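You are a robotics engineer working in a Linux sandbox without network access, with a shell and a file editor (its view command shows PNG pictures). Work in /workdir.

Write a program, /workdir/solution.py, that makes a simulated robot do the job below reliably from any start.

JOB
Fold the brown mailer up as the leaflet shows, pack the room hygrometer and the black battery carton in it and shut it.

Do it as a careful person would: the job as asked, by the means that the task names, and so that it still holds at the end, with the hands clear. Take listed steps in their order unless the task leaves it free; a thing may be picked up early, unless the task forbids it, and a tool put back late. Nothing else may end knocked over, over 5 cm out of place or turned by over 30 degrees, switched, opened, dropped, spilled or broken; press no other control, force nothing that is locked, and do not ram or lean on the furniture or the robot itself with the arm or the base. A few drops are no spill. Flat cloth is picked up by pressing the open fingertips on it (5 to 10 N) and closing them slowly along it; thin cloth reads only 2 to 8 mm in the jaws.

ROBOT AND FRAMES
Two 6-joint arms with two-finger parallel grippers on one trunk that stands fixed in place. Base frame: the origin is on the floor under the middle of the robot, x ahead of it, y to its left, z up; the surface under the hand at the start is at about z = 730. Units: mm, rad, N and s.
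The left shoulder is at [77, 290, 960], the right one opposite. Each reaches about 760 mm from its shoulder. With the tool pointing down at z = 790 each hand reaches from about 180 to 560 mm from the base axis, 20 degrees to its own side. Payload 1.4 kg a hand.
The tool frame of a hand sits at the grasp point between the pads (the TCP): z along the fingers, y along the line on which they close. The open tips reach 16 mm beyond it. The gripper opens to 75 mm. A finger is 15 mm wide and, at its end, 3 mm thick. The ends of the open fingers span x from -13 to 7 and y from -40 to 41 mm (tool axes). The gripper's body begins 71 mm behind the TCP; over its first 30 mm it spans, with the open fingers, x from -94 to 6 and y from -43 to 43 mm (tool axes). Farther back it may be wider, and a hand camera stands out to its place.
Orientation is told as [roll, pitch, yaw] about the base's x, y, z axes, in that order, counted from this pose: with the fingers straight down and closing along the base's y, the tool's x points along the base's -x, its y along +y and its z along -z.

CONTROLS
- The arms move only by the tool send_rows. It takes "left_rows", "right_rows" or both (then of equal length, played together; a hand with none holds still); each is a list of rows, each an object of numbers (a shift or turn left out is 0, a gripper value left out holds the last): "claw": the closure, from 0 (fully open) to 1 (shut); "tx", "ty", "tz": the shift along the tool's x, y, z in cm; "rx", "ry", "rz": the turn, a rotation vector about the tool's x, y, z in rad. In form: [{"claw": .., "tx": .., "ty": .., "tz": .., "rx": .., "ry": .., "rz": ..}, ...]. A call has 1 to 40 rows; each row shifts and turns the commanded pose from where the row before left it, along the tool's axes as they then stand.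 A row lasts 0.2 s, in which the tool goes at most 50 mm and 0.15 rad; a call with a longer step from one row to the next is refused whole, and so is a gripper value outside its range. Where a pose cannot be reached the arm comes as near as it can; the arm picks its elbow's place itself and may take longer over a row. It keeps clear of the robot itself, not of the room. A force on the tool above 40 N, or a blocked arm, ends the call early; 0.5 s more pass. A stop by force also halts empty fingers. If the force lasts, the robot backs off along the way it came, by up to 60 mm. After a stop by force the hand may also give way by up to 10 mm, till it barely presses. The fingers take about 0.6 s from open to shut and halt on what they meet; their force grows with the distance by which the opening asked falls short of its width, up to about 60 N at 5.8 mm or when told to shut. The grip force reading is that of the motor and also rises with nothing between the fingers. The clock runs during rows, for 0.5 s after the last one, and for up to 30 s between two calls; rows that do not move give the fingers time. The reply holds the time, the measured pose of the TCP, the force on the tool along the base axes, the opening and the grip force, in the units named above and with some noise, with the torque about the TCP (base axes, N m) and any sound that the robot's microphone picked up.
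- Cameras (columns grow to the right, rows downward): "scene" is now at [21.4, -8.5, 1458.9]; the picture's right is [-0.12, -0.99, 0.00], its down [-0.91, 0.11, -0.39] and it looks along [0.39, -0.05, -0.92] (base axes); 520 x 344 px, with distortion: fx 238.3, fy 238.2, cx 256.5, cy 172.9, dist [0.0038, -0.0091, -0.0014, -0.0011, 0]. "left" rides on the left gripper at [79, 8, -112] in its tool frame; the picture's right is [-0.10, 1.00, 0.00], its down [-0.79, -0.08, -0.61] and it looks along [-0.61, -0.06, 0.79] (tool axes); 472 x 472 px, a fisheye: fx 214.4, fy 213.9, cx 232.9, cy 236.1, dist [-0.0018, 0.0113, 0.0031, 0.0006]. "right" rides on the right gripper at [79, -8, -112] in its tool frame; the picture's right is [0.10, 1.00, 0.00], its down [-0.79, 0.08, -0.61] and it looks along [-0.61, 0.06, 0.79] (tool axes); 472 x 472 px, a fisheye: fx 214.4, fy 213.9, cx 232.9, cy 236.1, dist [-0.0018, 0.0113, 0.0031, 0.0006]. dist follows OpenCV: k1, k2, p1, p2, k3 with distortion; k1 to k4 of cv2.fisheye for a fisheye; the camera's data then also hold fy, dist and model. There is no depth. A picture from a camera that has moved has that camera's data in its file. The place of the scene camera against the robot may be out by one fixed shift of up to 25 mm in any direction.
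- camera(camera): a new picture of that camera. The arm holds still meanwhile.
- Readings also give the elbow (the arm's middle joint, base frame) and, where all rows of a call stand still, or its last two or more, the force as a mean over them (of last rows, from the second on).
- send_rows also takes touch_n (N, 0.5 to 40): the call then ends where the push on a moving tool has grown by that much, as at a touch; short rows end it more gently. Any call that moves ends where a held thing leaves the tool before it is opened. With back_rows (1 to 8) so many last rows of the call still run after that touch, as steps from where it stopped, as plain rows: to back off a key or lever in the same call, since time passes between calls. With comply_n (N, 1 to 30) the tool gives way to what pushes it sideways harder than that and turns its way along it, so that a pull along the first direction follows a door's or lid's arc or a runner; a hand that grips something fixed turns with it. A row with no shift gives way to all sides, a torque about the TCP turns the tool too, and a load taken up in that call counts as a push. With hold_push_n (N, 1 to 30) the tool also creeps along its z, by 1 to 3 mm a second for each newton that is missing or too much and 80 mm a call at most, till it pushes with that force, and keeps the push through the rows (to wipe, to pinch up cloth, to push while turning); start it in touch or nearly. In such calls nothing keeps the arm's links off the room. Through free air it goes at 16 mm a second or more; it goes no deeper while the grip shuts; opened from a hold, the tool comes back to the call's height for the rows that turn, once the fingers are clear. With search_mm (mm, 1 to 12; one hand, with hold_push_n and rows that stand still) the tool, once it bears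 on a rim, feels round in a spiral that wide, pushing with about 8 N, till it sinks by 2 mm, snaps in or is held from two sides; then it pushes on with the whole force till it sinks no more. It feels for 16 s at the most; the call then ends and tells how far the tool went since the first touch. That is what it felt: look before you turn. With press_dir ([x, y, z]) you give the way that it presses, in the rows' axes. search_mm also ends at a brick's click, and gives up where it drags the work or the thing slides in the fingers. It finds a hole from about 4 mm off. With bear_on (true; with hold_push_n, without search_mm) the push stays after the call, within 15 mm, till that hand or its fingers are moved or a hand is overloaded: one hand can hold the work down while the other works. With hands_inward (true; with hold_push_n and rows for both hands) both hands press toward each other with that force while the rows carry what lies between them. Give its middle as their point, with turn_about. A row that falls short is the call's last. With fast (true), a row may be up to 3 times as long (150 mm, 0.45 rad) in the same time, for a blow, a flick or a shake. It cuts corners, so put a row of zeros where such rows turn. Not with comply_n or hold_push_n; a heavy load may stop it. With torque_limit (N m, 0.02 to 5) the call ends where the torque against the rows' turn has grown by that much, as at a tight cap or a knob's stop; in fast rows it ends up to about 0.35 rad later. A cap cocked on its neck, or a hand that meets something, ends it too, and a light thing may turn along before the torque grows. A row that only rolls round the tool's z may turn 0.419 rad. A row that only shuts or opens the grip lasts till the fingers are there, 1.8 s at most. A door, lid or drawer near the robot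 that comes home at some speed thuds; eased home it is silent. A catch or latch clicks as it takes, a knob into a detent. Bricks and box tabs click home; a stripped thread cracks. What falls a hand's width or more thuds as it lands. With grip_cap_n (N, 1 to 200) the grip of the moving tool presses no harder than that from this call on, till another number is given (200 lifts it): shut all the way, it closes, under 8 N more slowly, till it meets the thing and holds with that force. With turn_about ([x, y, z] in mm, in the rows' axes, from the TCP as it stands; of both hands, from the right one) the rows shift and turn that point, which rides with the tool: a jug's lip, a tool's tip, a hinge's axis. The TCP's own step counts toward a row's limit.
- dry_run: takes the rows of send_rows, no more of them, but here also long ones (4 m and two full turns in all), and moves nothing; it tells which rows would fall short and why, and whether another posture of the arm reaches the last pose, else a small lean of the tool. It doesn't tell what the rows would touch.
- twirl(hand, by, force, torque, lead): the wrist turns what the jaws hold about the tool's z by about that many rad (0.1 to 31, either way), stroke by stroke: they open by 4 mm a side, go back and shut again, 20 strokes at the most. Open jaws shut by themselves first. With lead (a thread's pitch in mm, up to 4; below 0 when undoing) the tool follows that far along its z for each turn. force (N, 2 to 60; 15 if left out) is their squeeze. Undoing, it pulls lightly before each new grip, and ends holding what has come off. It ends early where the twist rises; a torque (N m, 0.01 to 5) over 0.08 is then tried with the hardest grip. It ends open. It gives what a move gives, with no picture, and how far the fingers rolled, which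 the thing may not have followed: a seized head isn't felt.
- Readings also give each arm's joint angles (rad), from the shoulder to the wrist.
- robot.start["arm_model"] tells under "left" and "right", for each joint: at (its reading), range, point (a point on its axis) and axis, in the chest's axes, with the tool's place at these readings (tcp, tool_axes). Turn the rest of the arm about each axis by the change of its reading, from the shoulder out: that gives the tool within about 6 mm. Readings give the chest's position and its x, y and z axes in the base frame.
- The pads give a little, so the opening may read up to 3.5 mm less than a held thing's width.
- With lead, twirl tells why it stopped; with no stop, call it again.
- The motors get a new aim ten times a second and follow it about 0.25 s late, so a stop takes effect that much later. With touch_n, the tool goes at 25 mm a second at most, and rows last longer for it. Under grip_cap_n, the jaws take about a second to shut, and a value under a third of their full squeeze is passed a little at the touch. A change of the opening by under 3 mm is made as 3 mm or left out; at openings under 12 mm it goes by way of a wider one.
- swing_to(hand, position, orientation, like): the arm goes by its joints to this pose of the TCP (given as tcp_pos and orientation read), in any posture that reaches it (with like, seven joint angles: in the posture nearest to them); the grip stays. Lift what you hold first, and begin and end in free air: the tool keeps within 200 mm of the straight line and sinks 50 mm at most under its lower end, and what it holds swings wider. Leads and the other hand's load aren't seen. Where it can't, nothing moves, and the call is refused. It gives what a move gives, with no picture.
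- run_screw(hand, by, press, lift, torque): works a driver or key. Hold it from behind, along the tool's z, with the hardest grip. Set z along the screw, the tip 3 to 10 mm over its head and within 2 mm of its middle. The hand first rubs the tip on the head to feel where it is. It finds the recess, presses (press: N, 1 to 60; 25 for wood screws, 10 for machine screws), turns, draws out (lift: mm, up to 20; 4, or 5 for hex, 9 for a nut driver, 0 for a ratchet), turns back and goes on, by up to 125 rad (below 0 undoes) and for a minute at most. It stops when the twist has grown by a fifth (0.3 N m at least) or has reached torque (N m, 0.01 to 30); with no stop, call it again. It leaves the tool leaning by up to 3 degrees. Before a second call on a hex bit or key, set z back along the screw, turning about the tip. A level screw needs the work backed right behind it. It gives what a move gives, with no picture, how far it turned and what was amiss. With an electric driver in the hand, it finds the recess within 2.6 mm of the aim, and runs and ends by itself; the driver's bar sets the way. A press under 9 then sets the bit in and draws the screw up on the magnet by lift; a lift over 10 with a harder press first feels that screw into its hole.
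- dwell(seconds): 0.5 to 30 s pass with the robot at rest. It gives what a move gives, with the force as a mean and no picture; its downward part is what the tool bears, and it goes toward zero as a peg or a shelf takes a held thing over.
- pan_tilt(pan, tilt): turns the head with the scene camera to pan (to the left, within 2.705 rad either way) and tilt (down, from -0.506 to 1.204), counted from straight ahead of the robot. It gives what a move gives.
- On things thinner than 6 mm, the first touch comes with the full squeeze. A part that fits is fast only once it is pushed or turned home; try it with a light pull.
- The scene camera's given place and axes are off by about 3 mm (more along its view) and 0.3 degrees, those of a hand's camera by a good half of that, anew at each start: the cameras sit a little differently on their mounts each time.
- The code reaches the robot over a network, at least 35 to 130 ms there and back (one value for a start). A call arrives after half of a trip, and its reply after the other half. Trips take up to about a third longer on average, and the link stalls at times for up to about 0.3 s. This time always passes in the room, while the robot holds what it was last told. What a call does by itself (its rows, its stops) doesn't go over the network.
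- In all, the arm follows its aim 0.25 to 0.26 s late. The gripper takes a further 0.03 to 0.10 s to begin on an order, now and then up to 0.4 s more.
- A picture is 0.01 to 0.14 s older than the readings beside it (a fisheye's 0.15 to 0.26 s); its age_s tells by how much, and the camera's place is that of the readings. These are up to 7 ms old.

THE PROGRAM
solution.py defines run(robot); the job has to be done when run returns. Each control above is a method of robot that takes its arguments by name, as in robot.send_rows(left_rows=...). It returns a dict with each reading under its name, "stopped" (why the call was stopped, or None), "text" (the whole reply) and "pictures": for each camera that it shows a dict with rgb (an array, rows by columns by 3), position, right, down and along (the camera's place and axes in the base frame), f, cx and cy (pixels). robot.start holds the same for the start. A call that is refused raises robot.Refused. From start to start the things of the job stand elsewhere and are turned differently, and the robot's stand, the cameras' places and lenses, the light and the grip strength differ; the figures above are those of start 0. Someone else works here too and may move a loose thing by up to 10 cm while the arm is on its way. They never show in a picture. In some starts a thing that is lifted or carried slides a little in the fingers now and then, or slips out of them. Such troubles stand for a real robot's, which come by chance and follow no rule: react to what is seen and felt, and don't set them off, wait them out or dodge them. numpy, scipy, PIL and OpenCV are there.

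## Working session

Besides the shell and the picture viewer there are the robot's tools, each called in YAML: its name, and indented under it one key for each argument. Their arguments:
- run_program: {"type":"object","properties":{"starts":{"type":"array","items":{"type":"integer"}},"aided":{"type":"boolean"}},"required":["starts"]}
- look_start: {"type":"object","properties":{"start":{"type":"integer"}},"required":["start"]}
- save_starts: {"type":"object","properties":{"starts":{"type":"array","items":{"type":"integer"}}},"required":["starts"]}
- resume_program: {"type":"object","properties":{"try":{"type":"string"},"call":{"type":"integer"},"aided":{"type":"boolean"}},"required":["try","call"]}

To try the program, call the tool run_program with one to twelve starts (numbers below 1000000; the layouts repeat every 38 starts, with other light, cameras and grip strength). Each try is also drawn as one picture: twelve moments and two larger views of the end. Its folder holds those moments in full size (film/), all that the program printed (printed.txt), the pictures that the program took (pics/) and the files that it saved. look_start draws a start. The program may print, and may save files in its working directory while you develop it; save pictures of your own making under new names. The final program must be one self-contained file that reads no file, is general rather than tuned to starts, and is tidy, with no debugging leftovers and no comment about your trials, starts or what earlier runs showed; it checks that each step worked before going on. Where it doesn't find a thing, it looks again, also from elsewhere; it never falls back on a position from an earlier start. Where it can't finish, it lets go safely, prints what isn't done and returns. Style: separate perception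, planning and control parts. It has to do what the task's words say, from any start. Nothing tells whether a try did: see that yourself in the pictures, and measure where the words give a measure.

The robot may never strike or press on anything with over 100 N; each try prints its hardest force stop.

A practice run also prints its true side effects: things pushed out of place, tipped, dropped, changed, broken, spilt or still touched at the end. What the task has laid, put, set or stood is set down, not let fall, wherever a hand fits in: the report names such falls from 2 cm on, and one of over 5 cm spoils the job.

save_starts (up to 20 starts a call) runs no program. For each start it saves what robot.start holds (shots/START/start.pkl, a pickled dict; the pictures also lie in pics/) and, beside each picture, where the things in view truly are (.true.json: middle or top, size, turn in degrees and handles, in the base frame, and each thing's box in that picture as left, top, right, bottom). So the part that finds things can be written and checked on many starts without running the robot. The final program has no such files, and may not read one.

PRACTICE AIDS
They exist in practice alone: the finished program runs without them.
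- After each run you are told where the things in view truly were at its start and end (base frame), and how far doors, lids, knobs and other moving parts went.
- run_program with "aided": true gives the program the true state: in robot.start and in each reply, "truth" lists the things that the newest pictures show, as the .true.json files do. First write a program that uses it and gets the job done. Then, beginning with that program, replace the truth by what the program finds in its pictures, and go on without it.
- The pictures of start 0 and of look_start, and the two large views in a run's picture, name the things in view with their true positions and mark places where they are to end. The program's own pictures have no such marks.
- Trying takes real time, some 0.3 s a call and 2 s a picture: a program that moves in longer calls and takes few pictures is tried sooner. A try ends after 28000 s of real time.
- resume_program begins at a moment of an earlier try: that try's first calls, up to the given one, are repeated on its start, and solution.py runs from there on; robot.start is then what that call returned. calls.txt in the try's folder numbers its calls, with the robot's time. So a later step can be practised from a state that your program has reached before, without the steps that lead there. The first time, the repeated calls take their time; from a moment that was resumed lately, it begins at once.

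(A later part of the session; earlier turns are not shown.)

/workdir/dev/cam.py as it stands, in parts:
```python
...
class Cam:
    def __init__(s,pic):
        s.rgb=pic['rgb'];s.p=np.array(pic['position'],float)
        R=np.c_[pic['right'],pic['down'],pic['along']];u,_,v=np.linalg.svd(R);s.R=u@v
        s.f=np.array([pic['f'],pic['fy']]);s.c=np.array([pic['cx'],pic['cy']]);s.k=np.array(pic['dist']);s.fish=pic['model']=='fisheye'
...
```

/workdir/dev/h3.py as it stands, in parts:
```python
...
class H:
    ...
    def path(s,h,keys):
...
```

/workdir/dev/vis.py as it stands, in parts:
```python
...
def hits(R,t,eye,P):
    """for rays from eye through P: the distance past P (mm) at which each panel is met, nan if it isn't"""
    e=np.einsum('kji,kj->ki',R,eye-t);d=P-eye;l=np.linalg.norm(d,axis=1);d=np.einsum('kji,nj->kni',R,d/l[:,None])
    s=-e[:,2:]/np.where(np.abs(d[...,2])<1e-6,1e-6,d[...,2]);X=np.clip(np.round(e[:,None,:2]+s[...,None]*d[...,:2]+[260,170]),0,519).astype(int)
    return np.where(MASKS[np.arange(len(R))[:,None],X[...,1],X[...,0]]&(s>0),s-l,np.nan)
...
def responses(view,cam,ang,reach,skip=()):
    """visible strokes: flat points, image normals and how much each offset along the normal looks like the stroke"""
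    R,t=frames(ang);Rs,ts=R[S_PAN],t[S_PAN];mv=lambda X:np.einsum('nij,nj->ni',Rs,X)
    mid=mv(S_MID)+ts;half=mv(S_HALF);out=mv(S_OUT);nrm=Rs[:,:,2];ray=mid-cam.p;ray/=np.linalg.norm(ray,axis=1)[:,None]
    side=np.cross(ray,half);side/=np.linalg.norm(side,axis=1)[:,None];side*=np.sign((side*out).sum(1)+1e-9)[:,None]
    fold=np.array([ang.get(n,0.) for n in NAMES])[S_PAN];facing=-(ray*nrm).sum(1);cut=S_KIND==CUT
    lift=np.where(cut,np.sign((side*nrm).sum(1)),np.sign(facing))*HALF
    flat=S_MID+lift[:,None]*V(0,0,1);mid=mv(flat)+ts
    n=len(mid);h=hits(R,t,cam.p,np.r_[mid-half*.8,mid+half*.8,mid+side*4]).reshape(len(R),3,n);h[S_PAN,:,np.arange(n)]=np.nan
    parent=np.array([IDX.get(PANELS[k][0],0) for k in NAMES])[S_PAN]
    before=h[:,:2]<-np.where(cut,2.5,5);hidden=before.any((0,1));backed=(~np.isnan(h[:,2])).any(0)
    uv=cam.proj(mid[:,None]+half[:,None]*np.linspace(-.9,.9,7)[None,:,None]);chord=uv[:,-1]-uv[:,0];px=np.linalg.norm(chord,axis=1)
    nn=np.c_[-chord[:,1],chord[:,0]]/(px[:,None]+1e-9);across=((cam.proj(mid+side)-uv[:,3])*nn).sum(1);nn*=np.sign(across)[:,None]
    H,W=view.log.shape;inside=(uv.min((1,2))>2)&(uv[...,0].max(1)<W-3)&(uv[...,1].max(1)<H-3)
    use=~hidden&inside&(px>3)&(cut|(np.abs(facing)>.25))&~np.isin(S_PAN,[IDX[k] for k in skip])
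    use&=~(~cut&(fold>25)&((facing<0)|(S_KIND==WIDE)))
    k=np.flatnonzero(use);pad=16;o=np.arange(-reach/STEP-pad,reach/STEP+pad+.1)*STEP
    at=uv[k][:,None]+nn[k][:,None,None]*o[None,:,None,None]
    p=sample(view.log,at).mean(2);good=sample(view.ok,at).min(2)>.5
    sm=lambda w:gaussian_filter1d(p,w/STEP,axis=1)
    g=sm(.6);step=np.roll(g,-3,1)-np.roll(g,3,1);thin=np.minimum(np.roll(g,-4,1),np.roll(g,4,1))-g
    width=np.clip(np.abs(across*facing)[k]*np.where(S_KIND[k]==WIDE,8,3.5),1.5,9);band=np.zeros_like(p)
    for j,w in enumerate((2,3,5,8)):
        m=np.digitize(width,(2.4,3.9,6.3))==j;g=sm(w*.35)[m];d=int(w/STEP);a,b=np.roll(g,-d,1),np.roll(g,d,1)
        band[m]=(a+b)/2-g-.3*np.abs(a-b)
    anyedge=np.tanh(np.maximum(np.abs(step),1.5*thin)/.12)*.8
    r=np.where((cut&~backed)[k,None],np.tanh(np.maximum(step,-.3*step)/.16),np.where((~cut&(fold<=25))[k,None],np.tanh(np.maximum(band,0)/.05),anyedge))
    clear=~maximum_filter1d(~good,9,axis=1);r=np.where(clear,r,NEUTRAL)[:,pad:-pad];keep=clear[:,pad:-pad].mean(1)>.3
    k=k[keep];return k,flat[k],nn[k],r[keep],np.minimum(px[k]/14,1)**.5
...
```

View /workdir/view/m.png

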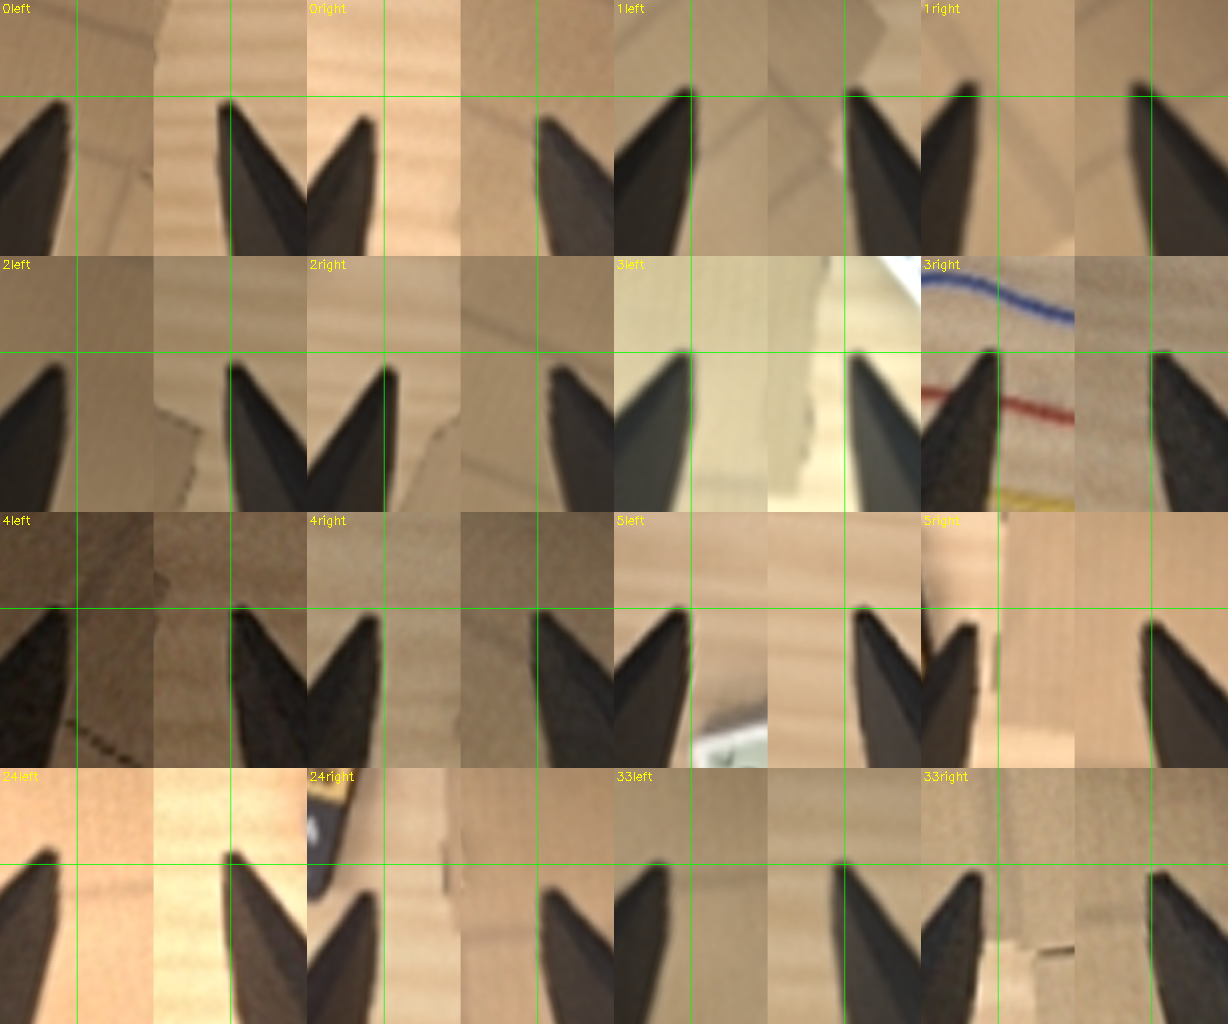

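```bash
mkdir -p /workdir/src; cd /workdir/src; cat > a_geometry.py <<'E'
"""Folds the brown mailer, packs the hygrometer and the battery carton in it and shuts it.

Lengths are in mm and fold angles in degrees. The box frame lies on the table under the middle of
the mailer's bottom: u to the right, v toward the lid, z up.
"""
import cv2
import numpy as np
from scipy.ndimage import gaussian_filter1d, maximum_filter1d
from scipy.spatial.transform import Rotation

# ============================================================================================
# Geometry: rotations, the arms, the mailer
# ============================================================================================

rad, deg, norm = np.radians, np.degrees, np.linalg.norm


def vec(*values):
    return np.array(values, float)


def turn(rotvec):
    return cv2.Rodrigues(np.array(rotvec, float))[0]


def rotvec_of(matrix):
    return Rotation.from_matrix(matrix).as_rotvec()


def about(axis, angle):
    """The rotation by an angle in degrees."""
    return turn(np.array(axis, float) * rad(angle))


X, Y, UP = np.eye(3)
TABLE_Z = 730.0
SIDE = {"left": 1.0, "right": -1.0}
OTHER = {"left": "right", "right": "left"}
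TOOL_DOWN = np.diag([-1.0, 1.0, -1.0])
TOOL_IN_WRIST = np.array([[0, 0, 1.0], [0, 1, 0], [-1, 0, 0]])
JOINT_LOW = vec(-2.583, -1.536, 0.42, -1.536, 0.035, -2.059)
JOINT_HIGH = vec(3.019, 2.059, 3.054, 1.536, 3.107, 2.059)
UPPER_ARM, FOREARM, FOREARM_KINK = 264.0, np.hypot(244.9, 60), np.arctan2(60, 244.9)


def shoulder(hand):
    return vec(60, 300 * SIDE[hand], 960)


def chain(hand, q):
    """TCP, tool axes, and a point and the axis of each joint."""
    s = SIDE[hand]
    r1 = turn(-s * q[0] * UP)
    r2 = r1 @ turn(q[1] * Y)
    r3 = r2 @ turn((q[2] - np.pi / 2) * Y)
    r4 = r3 @ turn(q[3] * Y)
    r5 = r4 @ turn(s * (q[4] - np.pi / 2) * UP)
    r6 = r5 @ turn(-s * q[5] * X)
    links = [shoulder(hand), 20 * r1[:, 0], UPPER_ARM * r2[:, 2], r3 @ [244.9, 0, 60], 74 * r4[:, 0], np.zeros(3)]
    points = np.cumsum(links, axis=0)
    axes = np.array([-s * UP, r1[:, 1], r1[:, 1], r1[:, 1], s * r4[:, 2], -s * r5[:, 0]])
    return points[-1] + r6 @ [166.3, 0, -44], r6 @ TOOL_IN_WRIST, points, axes


def solve_joints(hand, p, axes):
    """The joint angles for a TCP pose, None if it is too far or too near."""
    s = SIDE[hand]
    wrist = p - 44 * axes[:, 0] - 166.3 * axes[:, 2] - shoulder(hand)
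    bearing = np.arctan2(wrist[1], wrist[0])
    r1 = turn(bearing * UP)
    along, wrist = r1.T @ axes[:, 2], r1.T @ wrist
    pitch = (np.arctan2(-along[2], along[0]) + np.pi / 2) % (2 * np.pi) - np.pi / 2
    yaw = np.arcsin(np.clip(along[1], -1, 1))
    out, rise = wrist[0] - 20 - 74 * np.cos(pitch), wrist[2] + 74 * np.sin(pitch)
    span = np.hypot(out, rise)
    at_shoulder = (UPPER_ARM**2 + span**2 - FOREARM**2) / (2 * UPPER_ARM * span)
    at_elbow = (UPPER_ARM**2 + FOREARM**2 - span**2) / (2 * UPPER_ARM * FOREARM)
    if max(abs(at_shoulder), abs(at_elbow)) > 1:
        return None
    q2 = np.pi / 2 - np.arctan2(rise, out) - np.arccos(at_shoulder)
    q3 = np.pi - np.arccos(at_elbow) + FOREARM_KINK
    roll = (r1 @ turn(pitch * Y) @ turn(yaw * UP)).T @ axes @ TOOL_IN_WRIST.T
    return vec(-s * bearing, q2, q3, pitch - q2 - q3 + np.pi / 2, np.pi / 2 + s * yaw,
               -s * np.arctan2(roll[2, 1], roll[1, 1]))


def joint_margin(q):
    return -1.0 if q is None else min((q - JOINT_LOW).min(), (JOINT_HIGH - q).min())


def read_pose(reply, hand):
    axes = Rotation.from_euler("xyz", reply[hand + "_orientation"]).as_matrix() @ TOOL_DOWN
    return vec(*reply[hand + "_tcp_pos"]), axes


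def tool(yaw=0.0, lean_u=0.0, lean_v=0.0):
    """Tool axes in the box frame. At yaw 0 the camera is in front and the jaws close along u;
    the leans are the degrees by which the fingers point toward +u and +v."""
    return turn(rad(vec(lean_v, -lean_u, 0))) @ about(UP, yaw) @ np.array([[0, -1, 0], [-1, 0, 0], [0, 0, -1.0]])


CARD = 2.8
HALF_LENGTH, HALF_WIDTH, WALL, LID = 108.3, 66.5, 63.0, 129.6
EAR_U, WING_U = 104.9, 97.1


def die_line():
    """name -> (parent, outline on the flat blank). An outline runs anticlockwise and its panel
    hangs on the line from its last point to its first. F, B: front and back wall; L: lid; T: tuck
    flap; after l or r: fe, be: ears; o, t, i: outer wall, wall top, inner wall; w: lid wing."""
    panels = {
        "base": (None, [(-108.3, -66.5), (108.3, -66.5), (108.3, 66.5), (-108.3, 66.5)]),
        "F": ("base", [(-104.9, -66.5), (-104.9, -129.6), (-11, -129.6), (0, -119), (11, -129.6),
                       (104.9, -129.6), (104.9, -66.5)]),
        "B": ("base", [(104.9, 66.5), (104.9, 129.4), (-104.9, 129.4), (-104.9, 66.5)]),
        "L": ("B", [(97.1, 129.4), (97.1, 259), (-97.1, 259), (-97.1, 129.4)]),
        "T": ("L", [(93, 259), (93, 294), (87, 309), (72, 315), (-72, 315), (-87, 309), (-93, 294), (-93, 259)]),
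    }
    ear = [(104.9, 70), (165, 70), (168, 72), (168, 111), (143, 125), (104.9, 127.5)]
    right = {
        "be": ("B", ear),
        "fe": ("F", [(u, -v) for u, v in ear[::-1]]),
        "o": ("base", [(108.3, -67.8), (171.3, -67.8), (171.3, 67.8), (108.3, 67.8)]),
        "t": ("o", [(171.3, -64), (178.1, -64), (178.1, 64), (171.3, 64)]),
        "i": ("t", [(178.1, -64), (240, -62), (240, 62), (178.1, 64)]),
        "w": ("L", [(97.1, 131.5), (112, 136), (126, 146), (138, 160), (147, 177), (152, 195), (152, 233),
                    (97.1, 252)]),
    }
    for side, sign in (("r", 1), ("l", -1)):
        for name, (parent, outline) in right.items():
            mirrored = [(sign * u, v) for u, v in outline][::sign]
            panels[side + name] = (parent if parent in panels else side + parent, mirrored)
    return panels


PANELS = die_line()
NAMES = list(PANELS)
INDEX = {name: i for i, name in enumerate(NAMES)}
FOLDS = NAMES[1:]


def panel_frames(folds):
    """Rotation and shift of each panel from the flat blank's middle plane into the box frame."""
    turns, shifts = [np.eye(3)], [UP * CARD / 2]
    for name in FOLDS:
        parent, outline = PANELS[name]
        a, b, k = vec(*outline[-1], 0), vec(*outline[0], 0), INDEX[parent]
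        fold = about((b - a) / norm(b - a), folds.get(name, 0.0))
        turns.append(turns[k] @ fold)
        shifts.append(shifts[k] + turns[k] @ (a - fold @ a))
    return np.array(turns), np.array(shifts)


def on_panel(name, folds, u, v, off=0.0):
    """Where a point of the flat blank lies once folded; off is toward the inside of the box."""
    turns, shifts = panel_frames(folds)
    return turns[INDEX[name]] @ vec(u, v, off) + shifts[INDEX[name]]

E
cat > b_fit.py <<'E'
from a_geometry import *

# ============================================================================================
# Perception: cameras, fitting the folded blank to a picture, the belief
# ============================================================================================


class Camera:
    def __init__(self, picture):
        self.position = vec(*picture["position"])
        u, _, vt = np.linalg.svd(np.c_[picture["right"], picture["down"], picture["along"]])
        self.axes = u @ vt
        self.focal, self.centre = vec(picture["f"], picture["fy"]), vec(picture["cx"], picture["cy"])
        self.dist, self.fisheye = vec(*picture["dist"]), picture["model"] == "fisheye"

    def project(self, points):
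        local, k = (points - self.position) @ self.axes, self.dist
        if self.fisheye:
            r = np.hypot(local[..., 0], local[..., 1]) + 1e-9
            t = np.arctan2(r, local[..., 2])
            gain = t * np.polyval([*k[::-1], 1], t * t) / r
            return local[..., :2] * gain[..., None] * self.focal + self.centre
        x, y = (local[..., i] / np.maximum(local[..., 2], 1e-3) for i in (0, 1))
        r2 = np.minimum(x * x + y * y, 4)
        gain = np.polyval([k[4], k[1], k[0], 1], r2)
        return np.stack([x * gain + 2 * k[2] * x * y + k[3] * (r2 + 2 * x * x),
                         y * gain + 2 * k[3] * x * y + k[2] * (r2 + 2 * y * y)], -1) * self.focal + self.centre


def sample(image, pixels):
    maps = [pixels[..., k].reshape(len(pixels), -1).astype(np.float32) for k in (0, 1)]
    return cv2.remap(image, *maps, cv2.INTER_LINEAR).reshape(pixels.shape[:-1] + image.shape[2:])


def grid(origin, row_step, column_step, rows, columns):
    return origin + np.arange(rows)[:, None, None] * row_step + np.arange(columns)[:, None] * column_step


def mount_offset(picture, tcp, axes):
    """How far a hand camera sits off its stated place (tool axes), told by the open fingertips."""
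    camera, grey, cell = Camera(picture), picture["rgb"].astype(np.float32).mean(2), 0.25
    ends, faces = [], []
    for side in (-1, 1):
        patch = sample(grey, camera.project(grid(tcp + axes @ vec(18, 27 * side, 16), -cell * axes[:, 0],
                                                 cell * side * axes[:, 1], 90, 90)))
        dark, light = np.percentile(patch, 4), np.median(patch[:, :12])
        finger = patch < (dark + light) / 2
        if light < 2 * dark or finger[:8].any() or finger[:, :8].any() or not finger[-1].any():
            return None
        top = finger.any(1).argmax()
        ends.append(18 - cell * top)
        faces.append(side * (27 + cell * finger[top + 8:top + 24].argmax(1).mean()))
    eye = axes.T @ (camera.position - tcp)
    seen = vec(np.mean(ends), np.mean(faces), 16)
    offset = vec(TIP_SEEN_X, 0, 16) - eye - (seen - eye) * TIP_SEEN_GAP / (faces[1] - faces[0])
    return offset if norm(offset) < 9 else None


TIP_SEEN_X, TIP_SEEN_GAP = 6.0, 76.0


class View:
    """A picture made ready for edge search. The camera's pose is corrected about the pivot."""

    def __init__(self, picture, pivot=None, offset=0.0):
        self.camera, self.rgb = Camera(picture), picture["rgb"]
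        self.position, self.axes = self.camera.position + offset, self.camera.axes
        self.pivot = self.position if pivot is None else pivot
        rgb = self.rgb.astype(np.float32)
        grey, soft = rgb[..., :2].mean(2), cv2.GaussianBlur(rgb, (0, 0), 1)
        self.shade = np.log(grey + 2)
        warmth, level = np.log((soft[..., 0] + 4) / (soft[..., 2] + 4)), np.percentile(grey[grey > 15], 75)
        brown = np.percentile(warmth[grey > 0.7 * level], 75)
        usable = (soft[..., 0] > 0.27 * level) & (warmth > brown - np.where(soft[..., 0] > 0.5 * level, 0.22, 0.1))
        self.usable = cv2.erode(usable.astype(np.uint8), np.ones((3, 3), np.uint8)).astype(np.float32)

    def placed(self, x):
        """The camera in the box frame. x: the box's x, y and yaw, the camera's shift and turn."""
        box, error = turn(x[2] * UP), turn(x[6:9])
        self.camera.axes = box.T @ error @ self.axes
        self.camera.position = box.T @ (self.pivot + error @ (self.position - self.pivot) + x[3:6]
                                        - vec(x[0], x[1], TABLE_Z))
        return self.camera


CUT, CREASE, DOUBLE_CREASE = range(3)


def strokes_of_blank(length=22):
    """Short pieces of the outline and the creases: panel, kind, middle, half chord, outward normal."""
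    strokes = []

    def add(panel, kind, a, b, trim):
        a, b = vec(*a, 0), vec(*b, 0)
        way, size = (b - a) / norm(b - a), norm(b - a) - 2 * trim
        count = max(1, round(size / length)) if size > 11 else 0
        for k in range(count):
            strokes.append((INDEX[panel], kind, a + way * (trim + size * (k + 0.5) / count),
                            way * size / count / 2, np.cross(way, UP)))

    hinges = [(vec(*PANELS[name][1][-1], 0), vec(*PANELS[name][1][0], 0)) for name in FOLDS]
    for name in FOLDS:
        outline = PANELS[name][1]
        if name[1:] == "t":
            add(name, DOUBLE_CREASE, *(vec(*outline[k]) * vec(1.02, 1) for k in (-1, 0)), 4)
        elif name[1:] != "i":
            add(name, CREASE, outline[-1], outline[0], 4)
        for a, b in zip(outline, outline[1:]):
            middle = (vec(*a, 0) + vec(*b, 0)) / 2
            if not any(norm(middle - p) + norm(middle - q) < norm(p - q) + 1e-6 for p, q in hinges):
                add(name, CUT, a, b, 1.5)
    return [np.array(column) for column in zip(*strokes)]


STROKE_PANEL, STROKE_KIND, STROKE_MIDDLE, STROKE_HALF, STROKE_OUT = strokes_of_blank()
MASK_ORIGIN = vec(260, 170)
PANEL_MASKS = np.array([cv2.fillPoly(np.zeros((520, 520), np.uint8),
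                                     [np.int32(np.round((outline + MASK_ORIGIN) * 16))], 1, shift=4)
                        for _, outline in PANELS.values()], bool)
PIXEL_STEP, UNSEEN = 0.5, 0.25


def panel_hits(turns, shifts, eye, points):
    """For each panel and point: how far past the point the ray from the eye meets it, or nan."""
    eyes, distance = np.einsum("kji,kj->ki", turns, eye - shifts), norm(points - eye, axis=1)
    rays = np.einsum("kji,nj->kni", turns, (points - eye) / distance[:, None])
    run = -eyes[:, 2:] / np.where(np.abs(rays[..., 2]) < 1e-6, 1e-6, rays[..., 2])
    cell = np.clip(np.round(eyes[:, None, :2] + run[..., None] * rays[..., :2] + MASK_ORIGIN), 0, 519).astype(int)
    met = PANEL_MASKS[np.arange(len(turns))[:, None], cell[..., 1], cell[..., 0]] & (run > 0)
    return np.where(met, run - distance, np.nan)


def dot(a, b):
    return (a * b).sum(-1)


def unit(a):
    return a / (norm(a, axis=-1, keepdims=True) + 1e-9)


class Evidence:
    """The strokes that a camera should see and, for each offset across a stroke in the picture,
    how much the picture looks like that stroke there (0 to 1, UNSEEN where it is covered)."""

    def __init__(self, view, x, folds, reach):
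        camera = view.placed(x)
        turns, shifts = panel_frames(folds)

        def folded(flat):
            return np.einsum("nij,nj->ni", turns[STROKE_PANEL], flat)

        half, normal = folded(STROKE_HALF), turns[STROKE_PANEL, :, 2]
        ray = unit(folded(STROKE_MIDDLE) + shifts[STROKE_PANEL] - camera.position)
        across = unit(np.cross(ray, half))
        across *= np.sign(dot(across, folded(STROKE_OUT)) + 1e-9)[:, None]
        facing, cut = -dot(ray, normal), STROKE_KIND == CUT
        bent = np.array([folds.get(name, 0.0) for name in NAMES])[STROKE_PANEL] > 25
        flat = STROKE_MIDDLE + np.sign(np.where(cut, dot(across, normal), facing))[:, None] * UP * CARD / 2
        middle = folded(flat) + shifts[STROKE_PANEL]

        probes = np.r_[middle - 0.8 * half, middle + 0.8 * half, middle + 4 * across]
        hits = panel_hits(turns, shifts, camera.position, probes).reshape(len(turns), 3, -1)
        hits[STROKE_PANEL, :, np.arange(len(middle))] = np.nan
        hidden = (hits[:, :2] < -np.where(cut, 2.5, 5)).any((0, 1))
        on_table = cut & np.isnan(hits[:, 2]).all(0)

        pixels = camera.project(middle[:, None] + half[:, None] * np.linspace(-0.9, 0.9, 7)[:, None])
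        chord = pixels[:, -1] - pixels[:, 0]
        normals = unit(chord[:, ::-1] * vec(-1, 1))
        scale = dot(camera.project(middle + across) - pixels[:, 3], normals)
        normals *= np.sign(scale)[:, None]
        inside = ((pixels > 2) & (pixels < vec(*view.shade.shape[::-1]) - 3)).all((1, 2))
        plain = cut | (np.abs(facing) > 0.25) & ~(bent & ((facing < 0) | (STROKE_KIND == DOUBLE_CREASE)))
        k = np.flatnonzero(~hidden & inside & plain & (norm(chord, axis=1) > 3))

        pad = 16
        offsets = np.arange(-reach / PIXEL_STEP - pad, reach / PIXEL_STEP + pad + 0.1) * PIXEL_STEP
        likeness, clear = np.zeros((0, len(offsets))), np.zeros((0, len(offsets)), bool)
        if len(k):
            at = pixels[k, None] + normals[k, None, None] * offsets[:, None, None]
            width = np.abs(scale * facing)[k] * np.where(STROKE_KIND[k] == DOUBLE_CREASE, 8, 3.5)
            likeness = self.rate(sample(view.shade, at).mean(2), width, on_table[k], (~cut & ~bent)[k])
            clear = ~maximum_filter1d(sample(view.usable, at).min(2) < 0.5, 9, axis=1)
        keep = clear[:, pad:-pad].mean(1) > 0.3
        self.likeness = np.where(clear, likeness, UNSEEN)[keep, pad:-pad]
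        k = k[keep]
        self.strokes, self.flat, self.normals = k, flat[k], normals[k]
        self.weights = np.sqrt(np.minimum(norm(chord[k], axis=1) / 14, 1))

    @staticmethod
    def rate(profiles, width, on_table, flat_crease):
        """Card on the table is a step to lighter, a flat crease a dark band, the rest any edge."""
        def neighbours(blur, apart):
            smooth, n = gaussian_filter1d(profiles, blur / PIXEL_STEP, axis=1), int(apart / PIXEL_STEP)
            return np.roll(smooth, n, 1), smooth, np.roll(smooth, -n, 1)

        before, _, after = neighbours(0.6, 1.5)
        step = after - before
        before, here, after = neighbours(0.6, 2)
        line = np.minimum(before, after) - here
        band = np.zeros_like(profiles)
        for size, apart in enumerate((2, 3, 5, 8)):
            before, here, after = neighbours(0.35 * apart, apart)
            rows = np.digitize(width, (2.4, 3.9, 6.3)) == size
            band[rows] = ((before + after) / 2 - here - 0.3 * np.abs(before - after))[rows]
        return np.select([on_table[:, None], flat_crease[:, None]],
                         [np.tanh(np.maximum(step, -0.3 * step) / 0.16), np.tanh(np.maximum(band, 0) / 0.05)],
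                         0.8 * np.tanh(np.maximum(np.abs(step), 1.5 * line) / 0.12))

    def pixels(self, view, x, folds):
        turns, shifts = panel_frames(folds)
        panel = STROKE_PANEL[self.strokes]
        return view.placed(x).project(np.einsum("nij,nj->ni", turns[panel], self.flat) + shifts[panel])

    def at(self, offsets, likeness=None):
        likeness = self.likeness if likeness is None else likeness
        last = likeness.shape[1] - 1
        columns = np.clip(np.round(offsets / PIXEL_STEP + last / 2), 0, last).astype(int)
        return likeness[np.arange(len(likeness)), columns]


def folds_of(x):
    return dict(zip(FOLDS, x[9:]))


class Fit:
    """The most likely box pose (3), camera error (6) and fold angles for a picture and a prior."""

    def __init__(self, view, mean, covariance):
        root, rng = np.linalg.cholesky(covariance), np.random.default_rng(0)
        z = np.zeros(len(mean))
        self.x, self.covariance, self.quality, self.cost = mean, covariance, 0.0, 0.0
        self.panels, self.found, self.weights = np.zeros(0, int), np.zeros(0), np.zeros(0)
        evidence = Evidence(view, mean, folds_of(mean), 8)
        if len(evidence.strokes) < 6:
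            return
        doubt = np.percentile(norm(self.slopes(view, evidence, mean, root), axis=1), 90)
        for reach in [r for r in (32, 16) if 3.5 * doubt > r * 0.6] + [8, 4]:
            x = mean + root @ z
            evidence = Evidence(view, x, folds_of(x), reach)
            if len(evidence.strokes) < 6:
                return
            slopes = self.slopes(view, evidence, x, root)
            step, information = self.refine(evidence, slopes, z, self.search(evidence, slopes, z, reach, rng))
            z = z + step
        found = evidence.at(slopes @ step)
        seen = found != UNSEEN
        self.panels, self.found, self.weights = STROKE_PANEL[evidence.strokes[seen]], found[seen], evidence.weights[seen]
        self.x, self.covariance = mean + root @ z, root @ np.linalg.inv(information) @ root.T
        self.quality, self.cost = self.support(*NAMES), z @ z / 2

    def support(self, *names):
        """How well the picture shows these panels' edges where the fit has them."""
        rows = np.isin(self.panels, [INDEX[name] for name in names])
        return float(self.found[rows] @ self.weights[rows] / (self.weights[rows].sum() + 1))

    def score(self):
        return 3 * (self.found - UNSEEN) @ self.weights - self.cost

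    @staticmethod
    def slopes(view, evidence, x, root):
        """Pixels across each stroke for a standard deviation of each of the prior's components."""
        here = evidence.pixels(view, x, folds_of(x))
        moved = [evidence.pixels(view, x + 0.02 * e, folds_of(x + 0.02 * e)) for e in root.T]
        return dot(np.array(moved) - here, evidence.normals).T / 0.02

    @staticmethod
    def search(evidence, slopes, z, reach, rng):
        """Cross-entropy search on ever less blurred evidence."""
        size, step = len(z), np.zeros(len(z))
        spread = np.linalg.inv(np.eye(size) + slopes.T @ slopes * 48 / len(slopes) / reach**2)
        for _ in range(16):
            blur = max(0.35 * np.sqrt(np.median(dot(slopes @ spread, slopes))), 0.3) / PIXEL_STEP
            likeness = gaussian_filter1d(maximum_filter1d(evidence.likeness, 2 * int(blur) + 1, axis=1), 0.7 * blur, axis=1)
            likeness[:, [0, -1]] = UNSEEN / 2
            tries = step + rng.standard_normal((1200, size)) @ np.linalg.cholesky(spread + 1e-9 * np.eye(size)).T
            scores = 3 * evidence.at(tries @ slopes.T, likeness) @ evidence.weights - dot(z + tries, z + tries) / 2
            best = tries[np.argsort(-scores)[:100]]
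            spread = 0.3 * spread + 0.7 * (best - step).T @ (best - step) / len(best)
            step = best.mean(0)
        return step

    @staticmethod
    def refine(evidence, slopes, z, step):
        """Weighted least squares toward the nearest peak of each stroke's evidence."""
        likeness = np.where(evidence.likeness == UNSEEN, 0, evidence.likeness)
        offsets = (np.arange(likeness.shape[1]) - likeness.shape[1] // 2) * PIXEL_STEP
        for width in (1.5, 1.2, 1, 1):
            pull = likeness**3 * np.exp(-0.5 * ((offsets - (slopes @ step)[:, None]) / width) ** 2) + 1e-9
            weights = evidence.weights * np.minimum(4 * pull.max(1), 1)
            information = np.eye(len(z)) + slopes.T @ (slopes * weights[:, None])
            step = np.linalg.solve(information, slopes.T @ (weights * (pull @ offsets) / pull.sum(1)) - z)
        return step, information


class Belief:
    """A Kalman filter over the box's pose, its folds and the errors of the arms and the scene camera.
    An arm's error is six joint offsets, a shift in base axes and a shift in tool axes."""

    BOX, FOLD = np.arange(3), np.arange(3, 3 + len(FOLDS))
    ERROR = {"left": FOLD[-1] + 1 + np.arange(12), "right": FOLD[-1] + 13 + np.arange(12),
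             "scene": FOLD[-1] + 25 + np.arange(6)}

    def __init__(self):
        arm = [*rad([1.2, 1.5, 1.5, 3.5, 2.5, 2.5]), 14, 14, 14, 1.5, 1.5, 1.5]
        self.covariance = np.diag(np.square([1, 1, 0.01, *[0.2] * len(FOLDS), *arm, *arm, 12, 12, 12, *rad([0.3] * 3)]))
        self.mean = np.zeros(len(self.covariance))
        self.residue = {hand: np.zeros(6) for hand in SIDE}
        self.mount = dict.fromkeys(SIDE)
        for hand, side in SIDE.items():
            tip_error = np.zeros((3, len(self.mean)))
            q = solve_joints(hand, vec(340, 200 * side, 880), TOOL_DOWN)
            tip_error[:, self.ERROR[hand]] = self.error_basis(hand, q)[:3]
            shared = self.covariance @ tip_error.T
            self.covariance -= shared @ np.linalg.solve(tip_error @ shared + 40 * np.eye(3), shared.T)

    @staticmethod
    def error_basis(hand, q):
        p, axes, points, joints = chain(hand, q)
        return np.block([[np.cross(joints, p - points).T, np.eye(3), axes], [joints.T, np.zeros((3, 6))]])

    def arm_error(self, hand, q):
        return self.error_basis(hand, q) @ self.mean[self.ERROR[hand]] + self.residue[hand]

    def true_pose(self, hand, q):
        (p, axes), error = chain(hand, q)[:2], self.arm_error(hand, q)
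        return p + error[:3], turn(error[3:]) @ axes

    def joints_for(self, hand, p, axes, near):
        q = near
        for _ in range(3):
            error = self.arm_error(hand, q)
            q = solve_joints(hand, p - error[:3], turn(-error[3:]) @ axes)
            if q is None:
                break
        return q

    @property
    def origin(self):
        return vec(self.mean[0], self.mean[1], TABLE_Z)

    @property
    def axes(self):
        return turn(self.mean[2] * UP)

    @property
    def folds(self):
        return dict(zip(FOLDS, self.mean[self.FOLD]))

    def forget(self, index, value, doubt):
        self.covariance[index, :] = self.covariance[:, index] = 0
        self.mean[index], self.covariance[index, index] = value, np.square(doubt)

    def expect(self, doubt, **folds):
        for name, angle in folds.items():
            self.forget(self.FOLD[FOLDS.index(name)], angle, doubt)

    def disturb(self, shift, spin):
        """The box may have moved by about so many mm and degrees."""
        self.covariance[self.BOX, self.BOX] += np.square([shift, shift, rad(spin)])

    def prior(self, name, q, noise):
        """The fit's parameters as a linear map of the state, and their covariance."""
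        rows = np.zeros((9 + len(FOLDS), len(self.mean)))
        rows[np.arange(3), self.BOX] = rows[9 + np.arange(len(FOLDS)), self.FOLD] = 1
        rows[3:9, self.ERROR[name]] = np.eye(6) if name == "scene" else self.error_basis(name, q)
        own = np.square([0.2, 0.2, 0.001, *[1.2 * noise] * 3, *[rad(0.5) * noise] * 3, *[0.3] * len(FOLDS)])
        return rows, rows @ self.covariance @ rows.T + np.diag(own)

    def take(self, name, q, fit, noise):
        rows, covariance = self.prior(name, q, noise)
        gain = self.covariance @ rows.T @ np.linalg.inv(covariance)
        self.mean = self.mean + gain @ (fit.x - rows @ self.mean)
        self.covariance = self.covariance + gain @ (fit.covariance - covariance) @ gain.T
        if name in SIDE:
            self.residue[name] = (fit.x - rows @ self.mean)[3:9]

E
cat > ../dev/t13.py <<'E'
import sys;sys.path.insert(0,'/workdir/src')
import pickle,json,time
from b_fit import *
np.set_printoptions(precision=1,suppress=True,linewidth=160)
O=[];CH=[]
for s in range(38):
    d=pickle.load(open(f'/workdir/shots/{s}/start.pkl','rb'));CH.append(d['chest position'])
    for h in SIDE: O.append(mount_offset(d['pictures'][h],*read_pose(d,h)))
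print(sum(o is None for o in O),O[48:50]);O=np.array([o for o in O if o is not None]);print(O.mean(0),O.std(0),np.ptp(CH,axis=0))
L=pickle.load(open('/workdir/runs/029_start24/pics.pkl','rb'));d=pickle.load(open(f'/workdir/shots/24/start.pkl','rb'))
b=Belief();b.mean[:3]=359,28,rad(-87);b.disturb(5,2)
for l in L:
    h=l['c'];p,R=read_pose(l['r'],h);q=solve_joints(h,p,R);m=mount_offset(d['pictures'][h],*read_pose(d,h));t0=time.time()
    rows,cov=b.prior(h,q,1);x0=rows@b.mean;f=Fit(View(l['pic'],p,R@m),x0,cov);b.take(h,q,f,1)
    print(h[0],'%.2f %.1f'%(f.quality,f.cost),'innov',(f.x-x0)[3:6],deg(f.x-x0)[6:9],'box',b.mean[:2],'%.1f'%deg(b.mean[2]),'%.2fs'%(time.time()-t0))
for h in SIDE: e=b.mean[b.ERROR[h]];print(deg(e[:6]),e[6:])
print(b.mean[b.FOLD])
E
python3 ../dev/t13.py
```

```text
8 [array([-3.9,  1.9,  1.7]), None]
[0.1 0.7 0.4] [1.8 1.2 1.6] [0.5 0.5 0.4]
l 0.55 3.6 innov [ 2.1 -6.3  0.1] [ 1.  -6.3 -1.8] box [360.1  28.3] -86.4 0.25s
l 0.49 0.8 innov [-0.8  0.7  0.1] [-0.5  0.1  0.7] box [360.1  28.1] -86.3 0.18s
l 0.52 1.7 innov [ 1.8 -2.2 -1. ] [-0.4 -0.5 -0.5] box [360.   28.5] -86.9 0.17s
l 0.53 1.0 innov [-2.5  0.5  1.2] [-0.1  0.7  0.3] box [359.8  28.8] -86.5 0.18s
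l 0.49 2.6 innov [-3.1 -0.2 -0.7] [-0.4  0.6  0.1] box [359.7  29.1] -86.5 0.18s
l 0.49 1.0 innov [ 0.9 -0.9  0.5] [ 0.2 -0.3 -0.2] box [359.6  29.2] -86.5 0.13s
l 0.54 1.8 innov [-0.8  1.4 -0.5] [ 0.4  0.  -0.8] box [359.6  29.1] -86.6 0.18s
l 0.48 3.2 innov [ 1.1 -1.6 -0. ] [-0.1 -1.2  0.3] box [359.6  29.2] -86.3 0.12s
l 0.53 2.2 innov [-1.5 -1.1 -1.2] [ 0.5 -0.1  0.4] box [359.8  29.2] -86.1 0.12s
l 0.53 2.7 innov [-1.4 -2.   0.1] [-0.5  0.6  0.1] box [359.8  29.2] -86.2 0.12s
l 0.52 0.4 innov [-0.1  0.1  0.7] [-0.2 -0.  -0.3] box [359.8  29.2] -86.2 0.15s
l 0.53 0.8 innov [-0.1 -0.1  0.6] [ 0.1 -0.1 -0.4] box [359.9  29.2] -86.2 0.14sTraceback (most recent call last):
  File "/workdir/src/../dev/t13.py", line 14, in <module>
    rows,cov=b.prior(h,q,1);x0=rows@b.mean;f=Fit(View(l['pic'],p,R@m),x0,cov);b.take(h,q,f,1)
                                                                 ~^~
ValueError: matmul: Input operand 1 does not have enough dimensions (has 0, gufunc core with signature (n?,k),(k,m?)->(n?,m?) requires 1)
```

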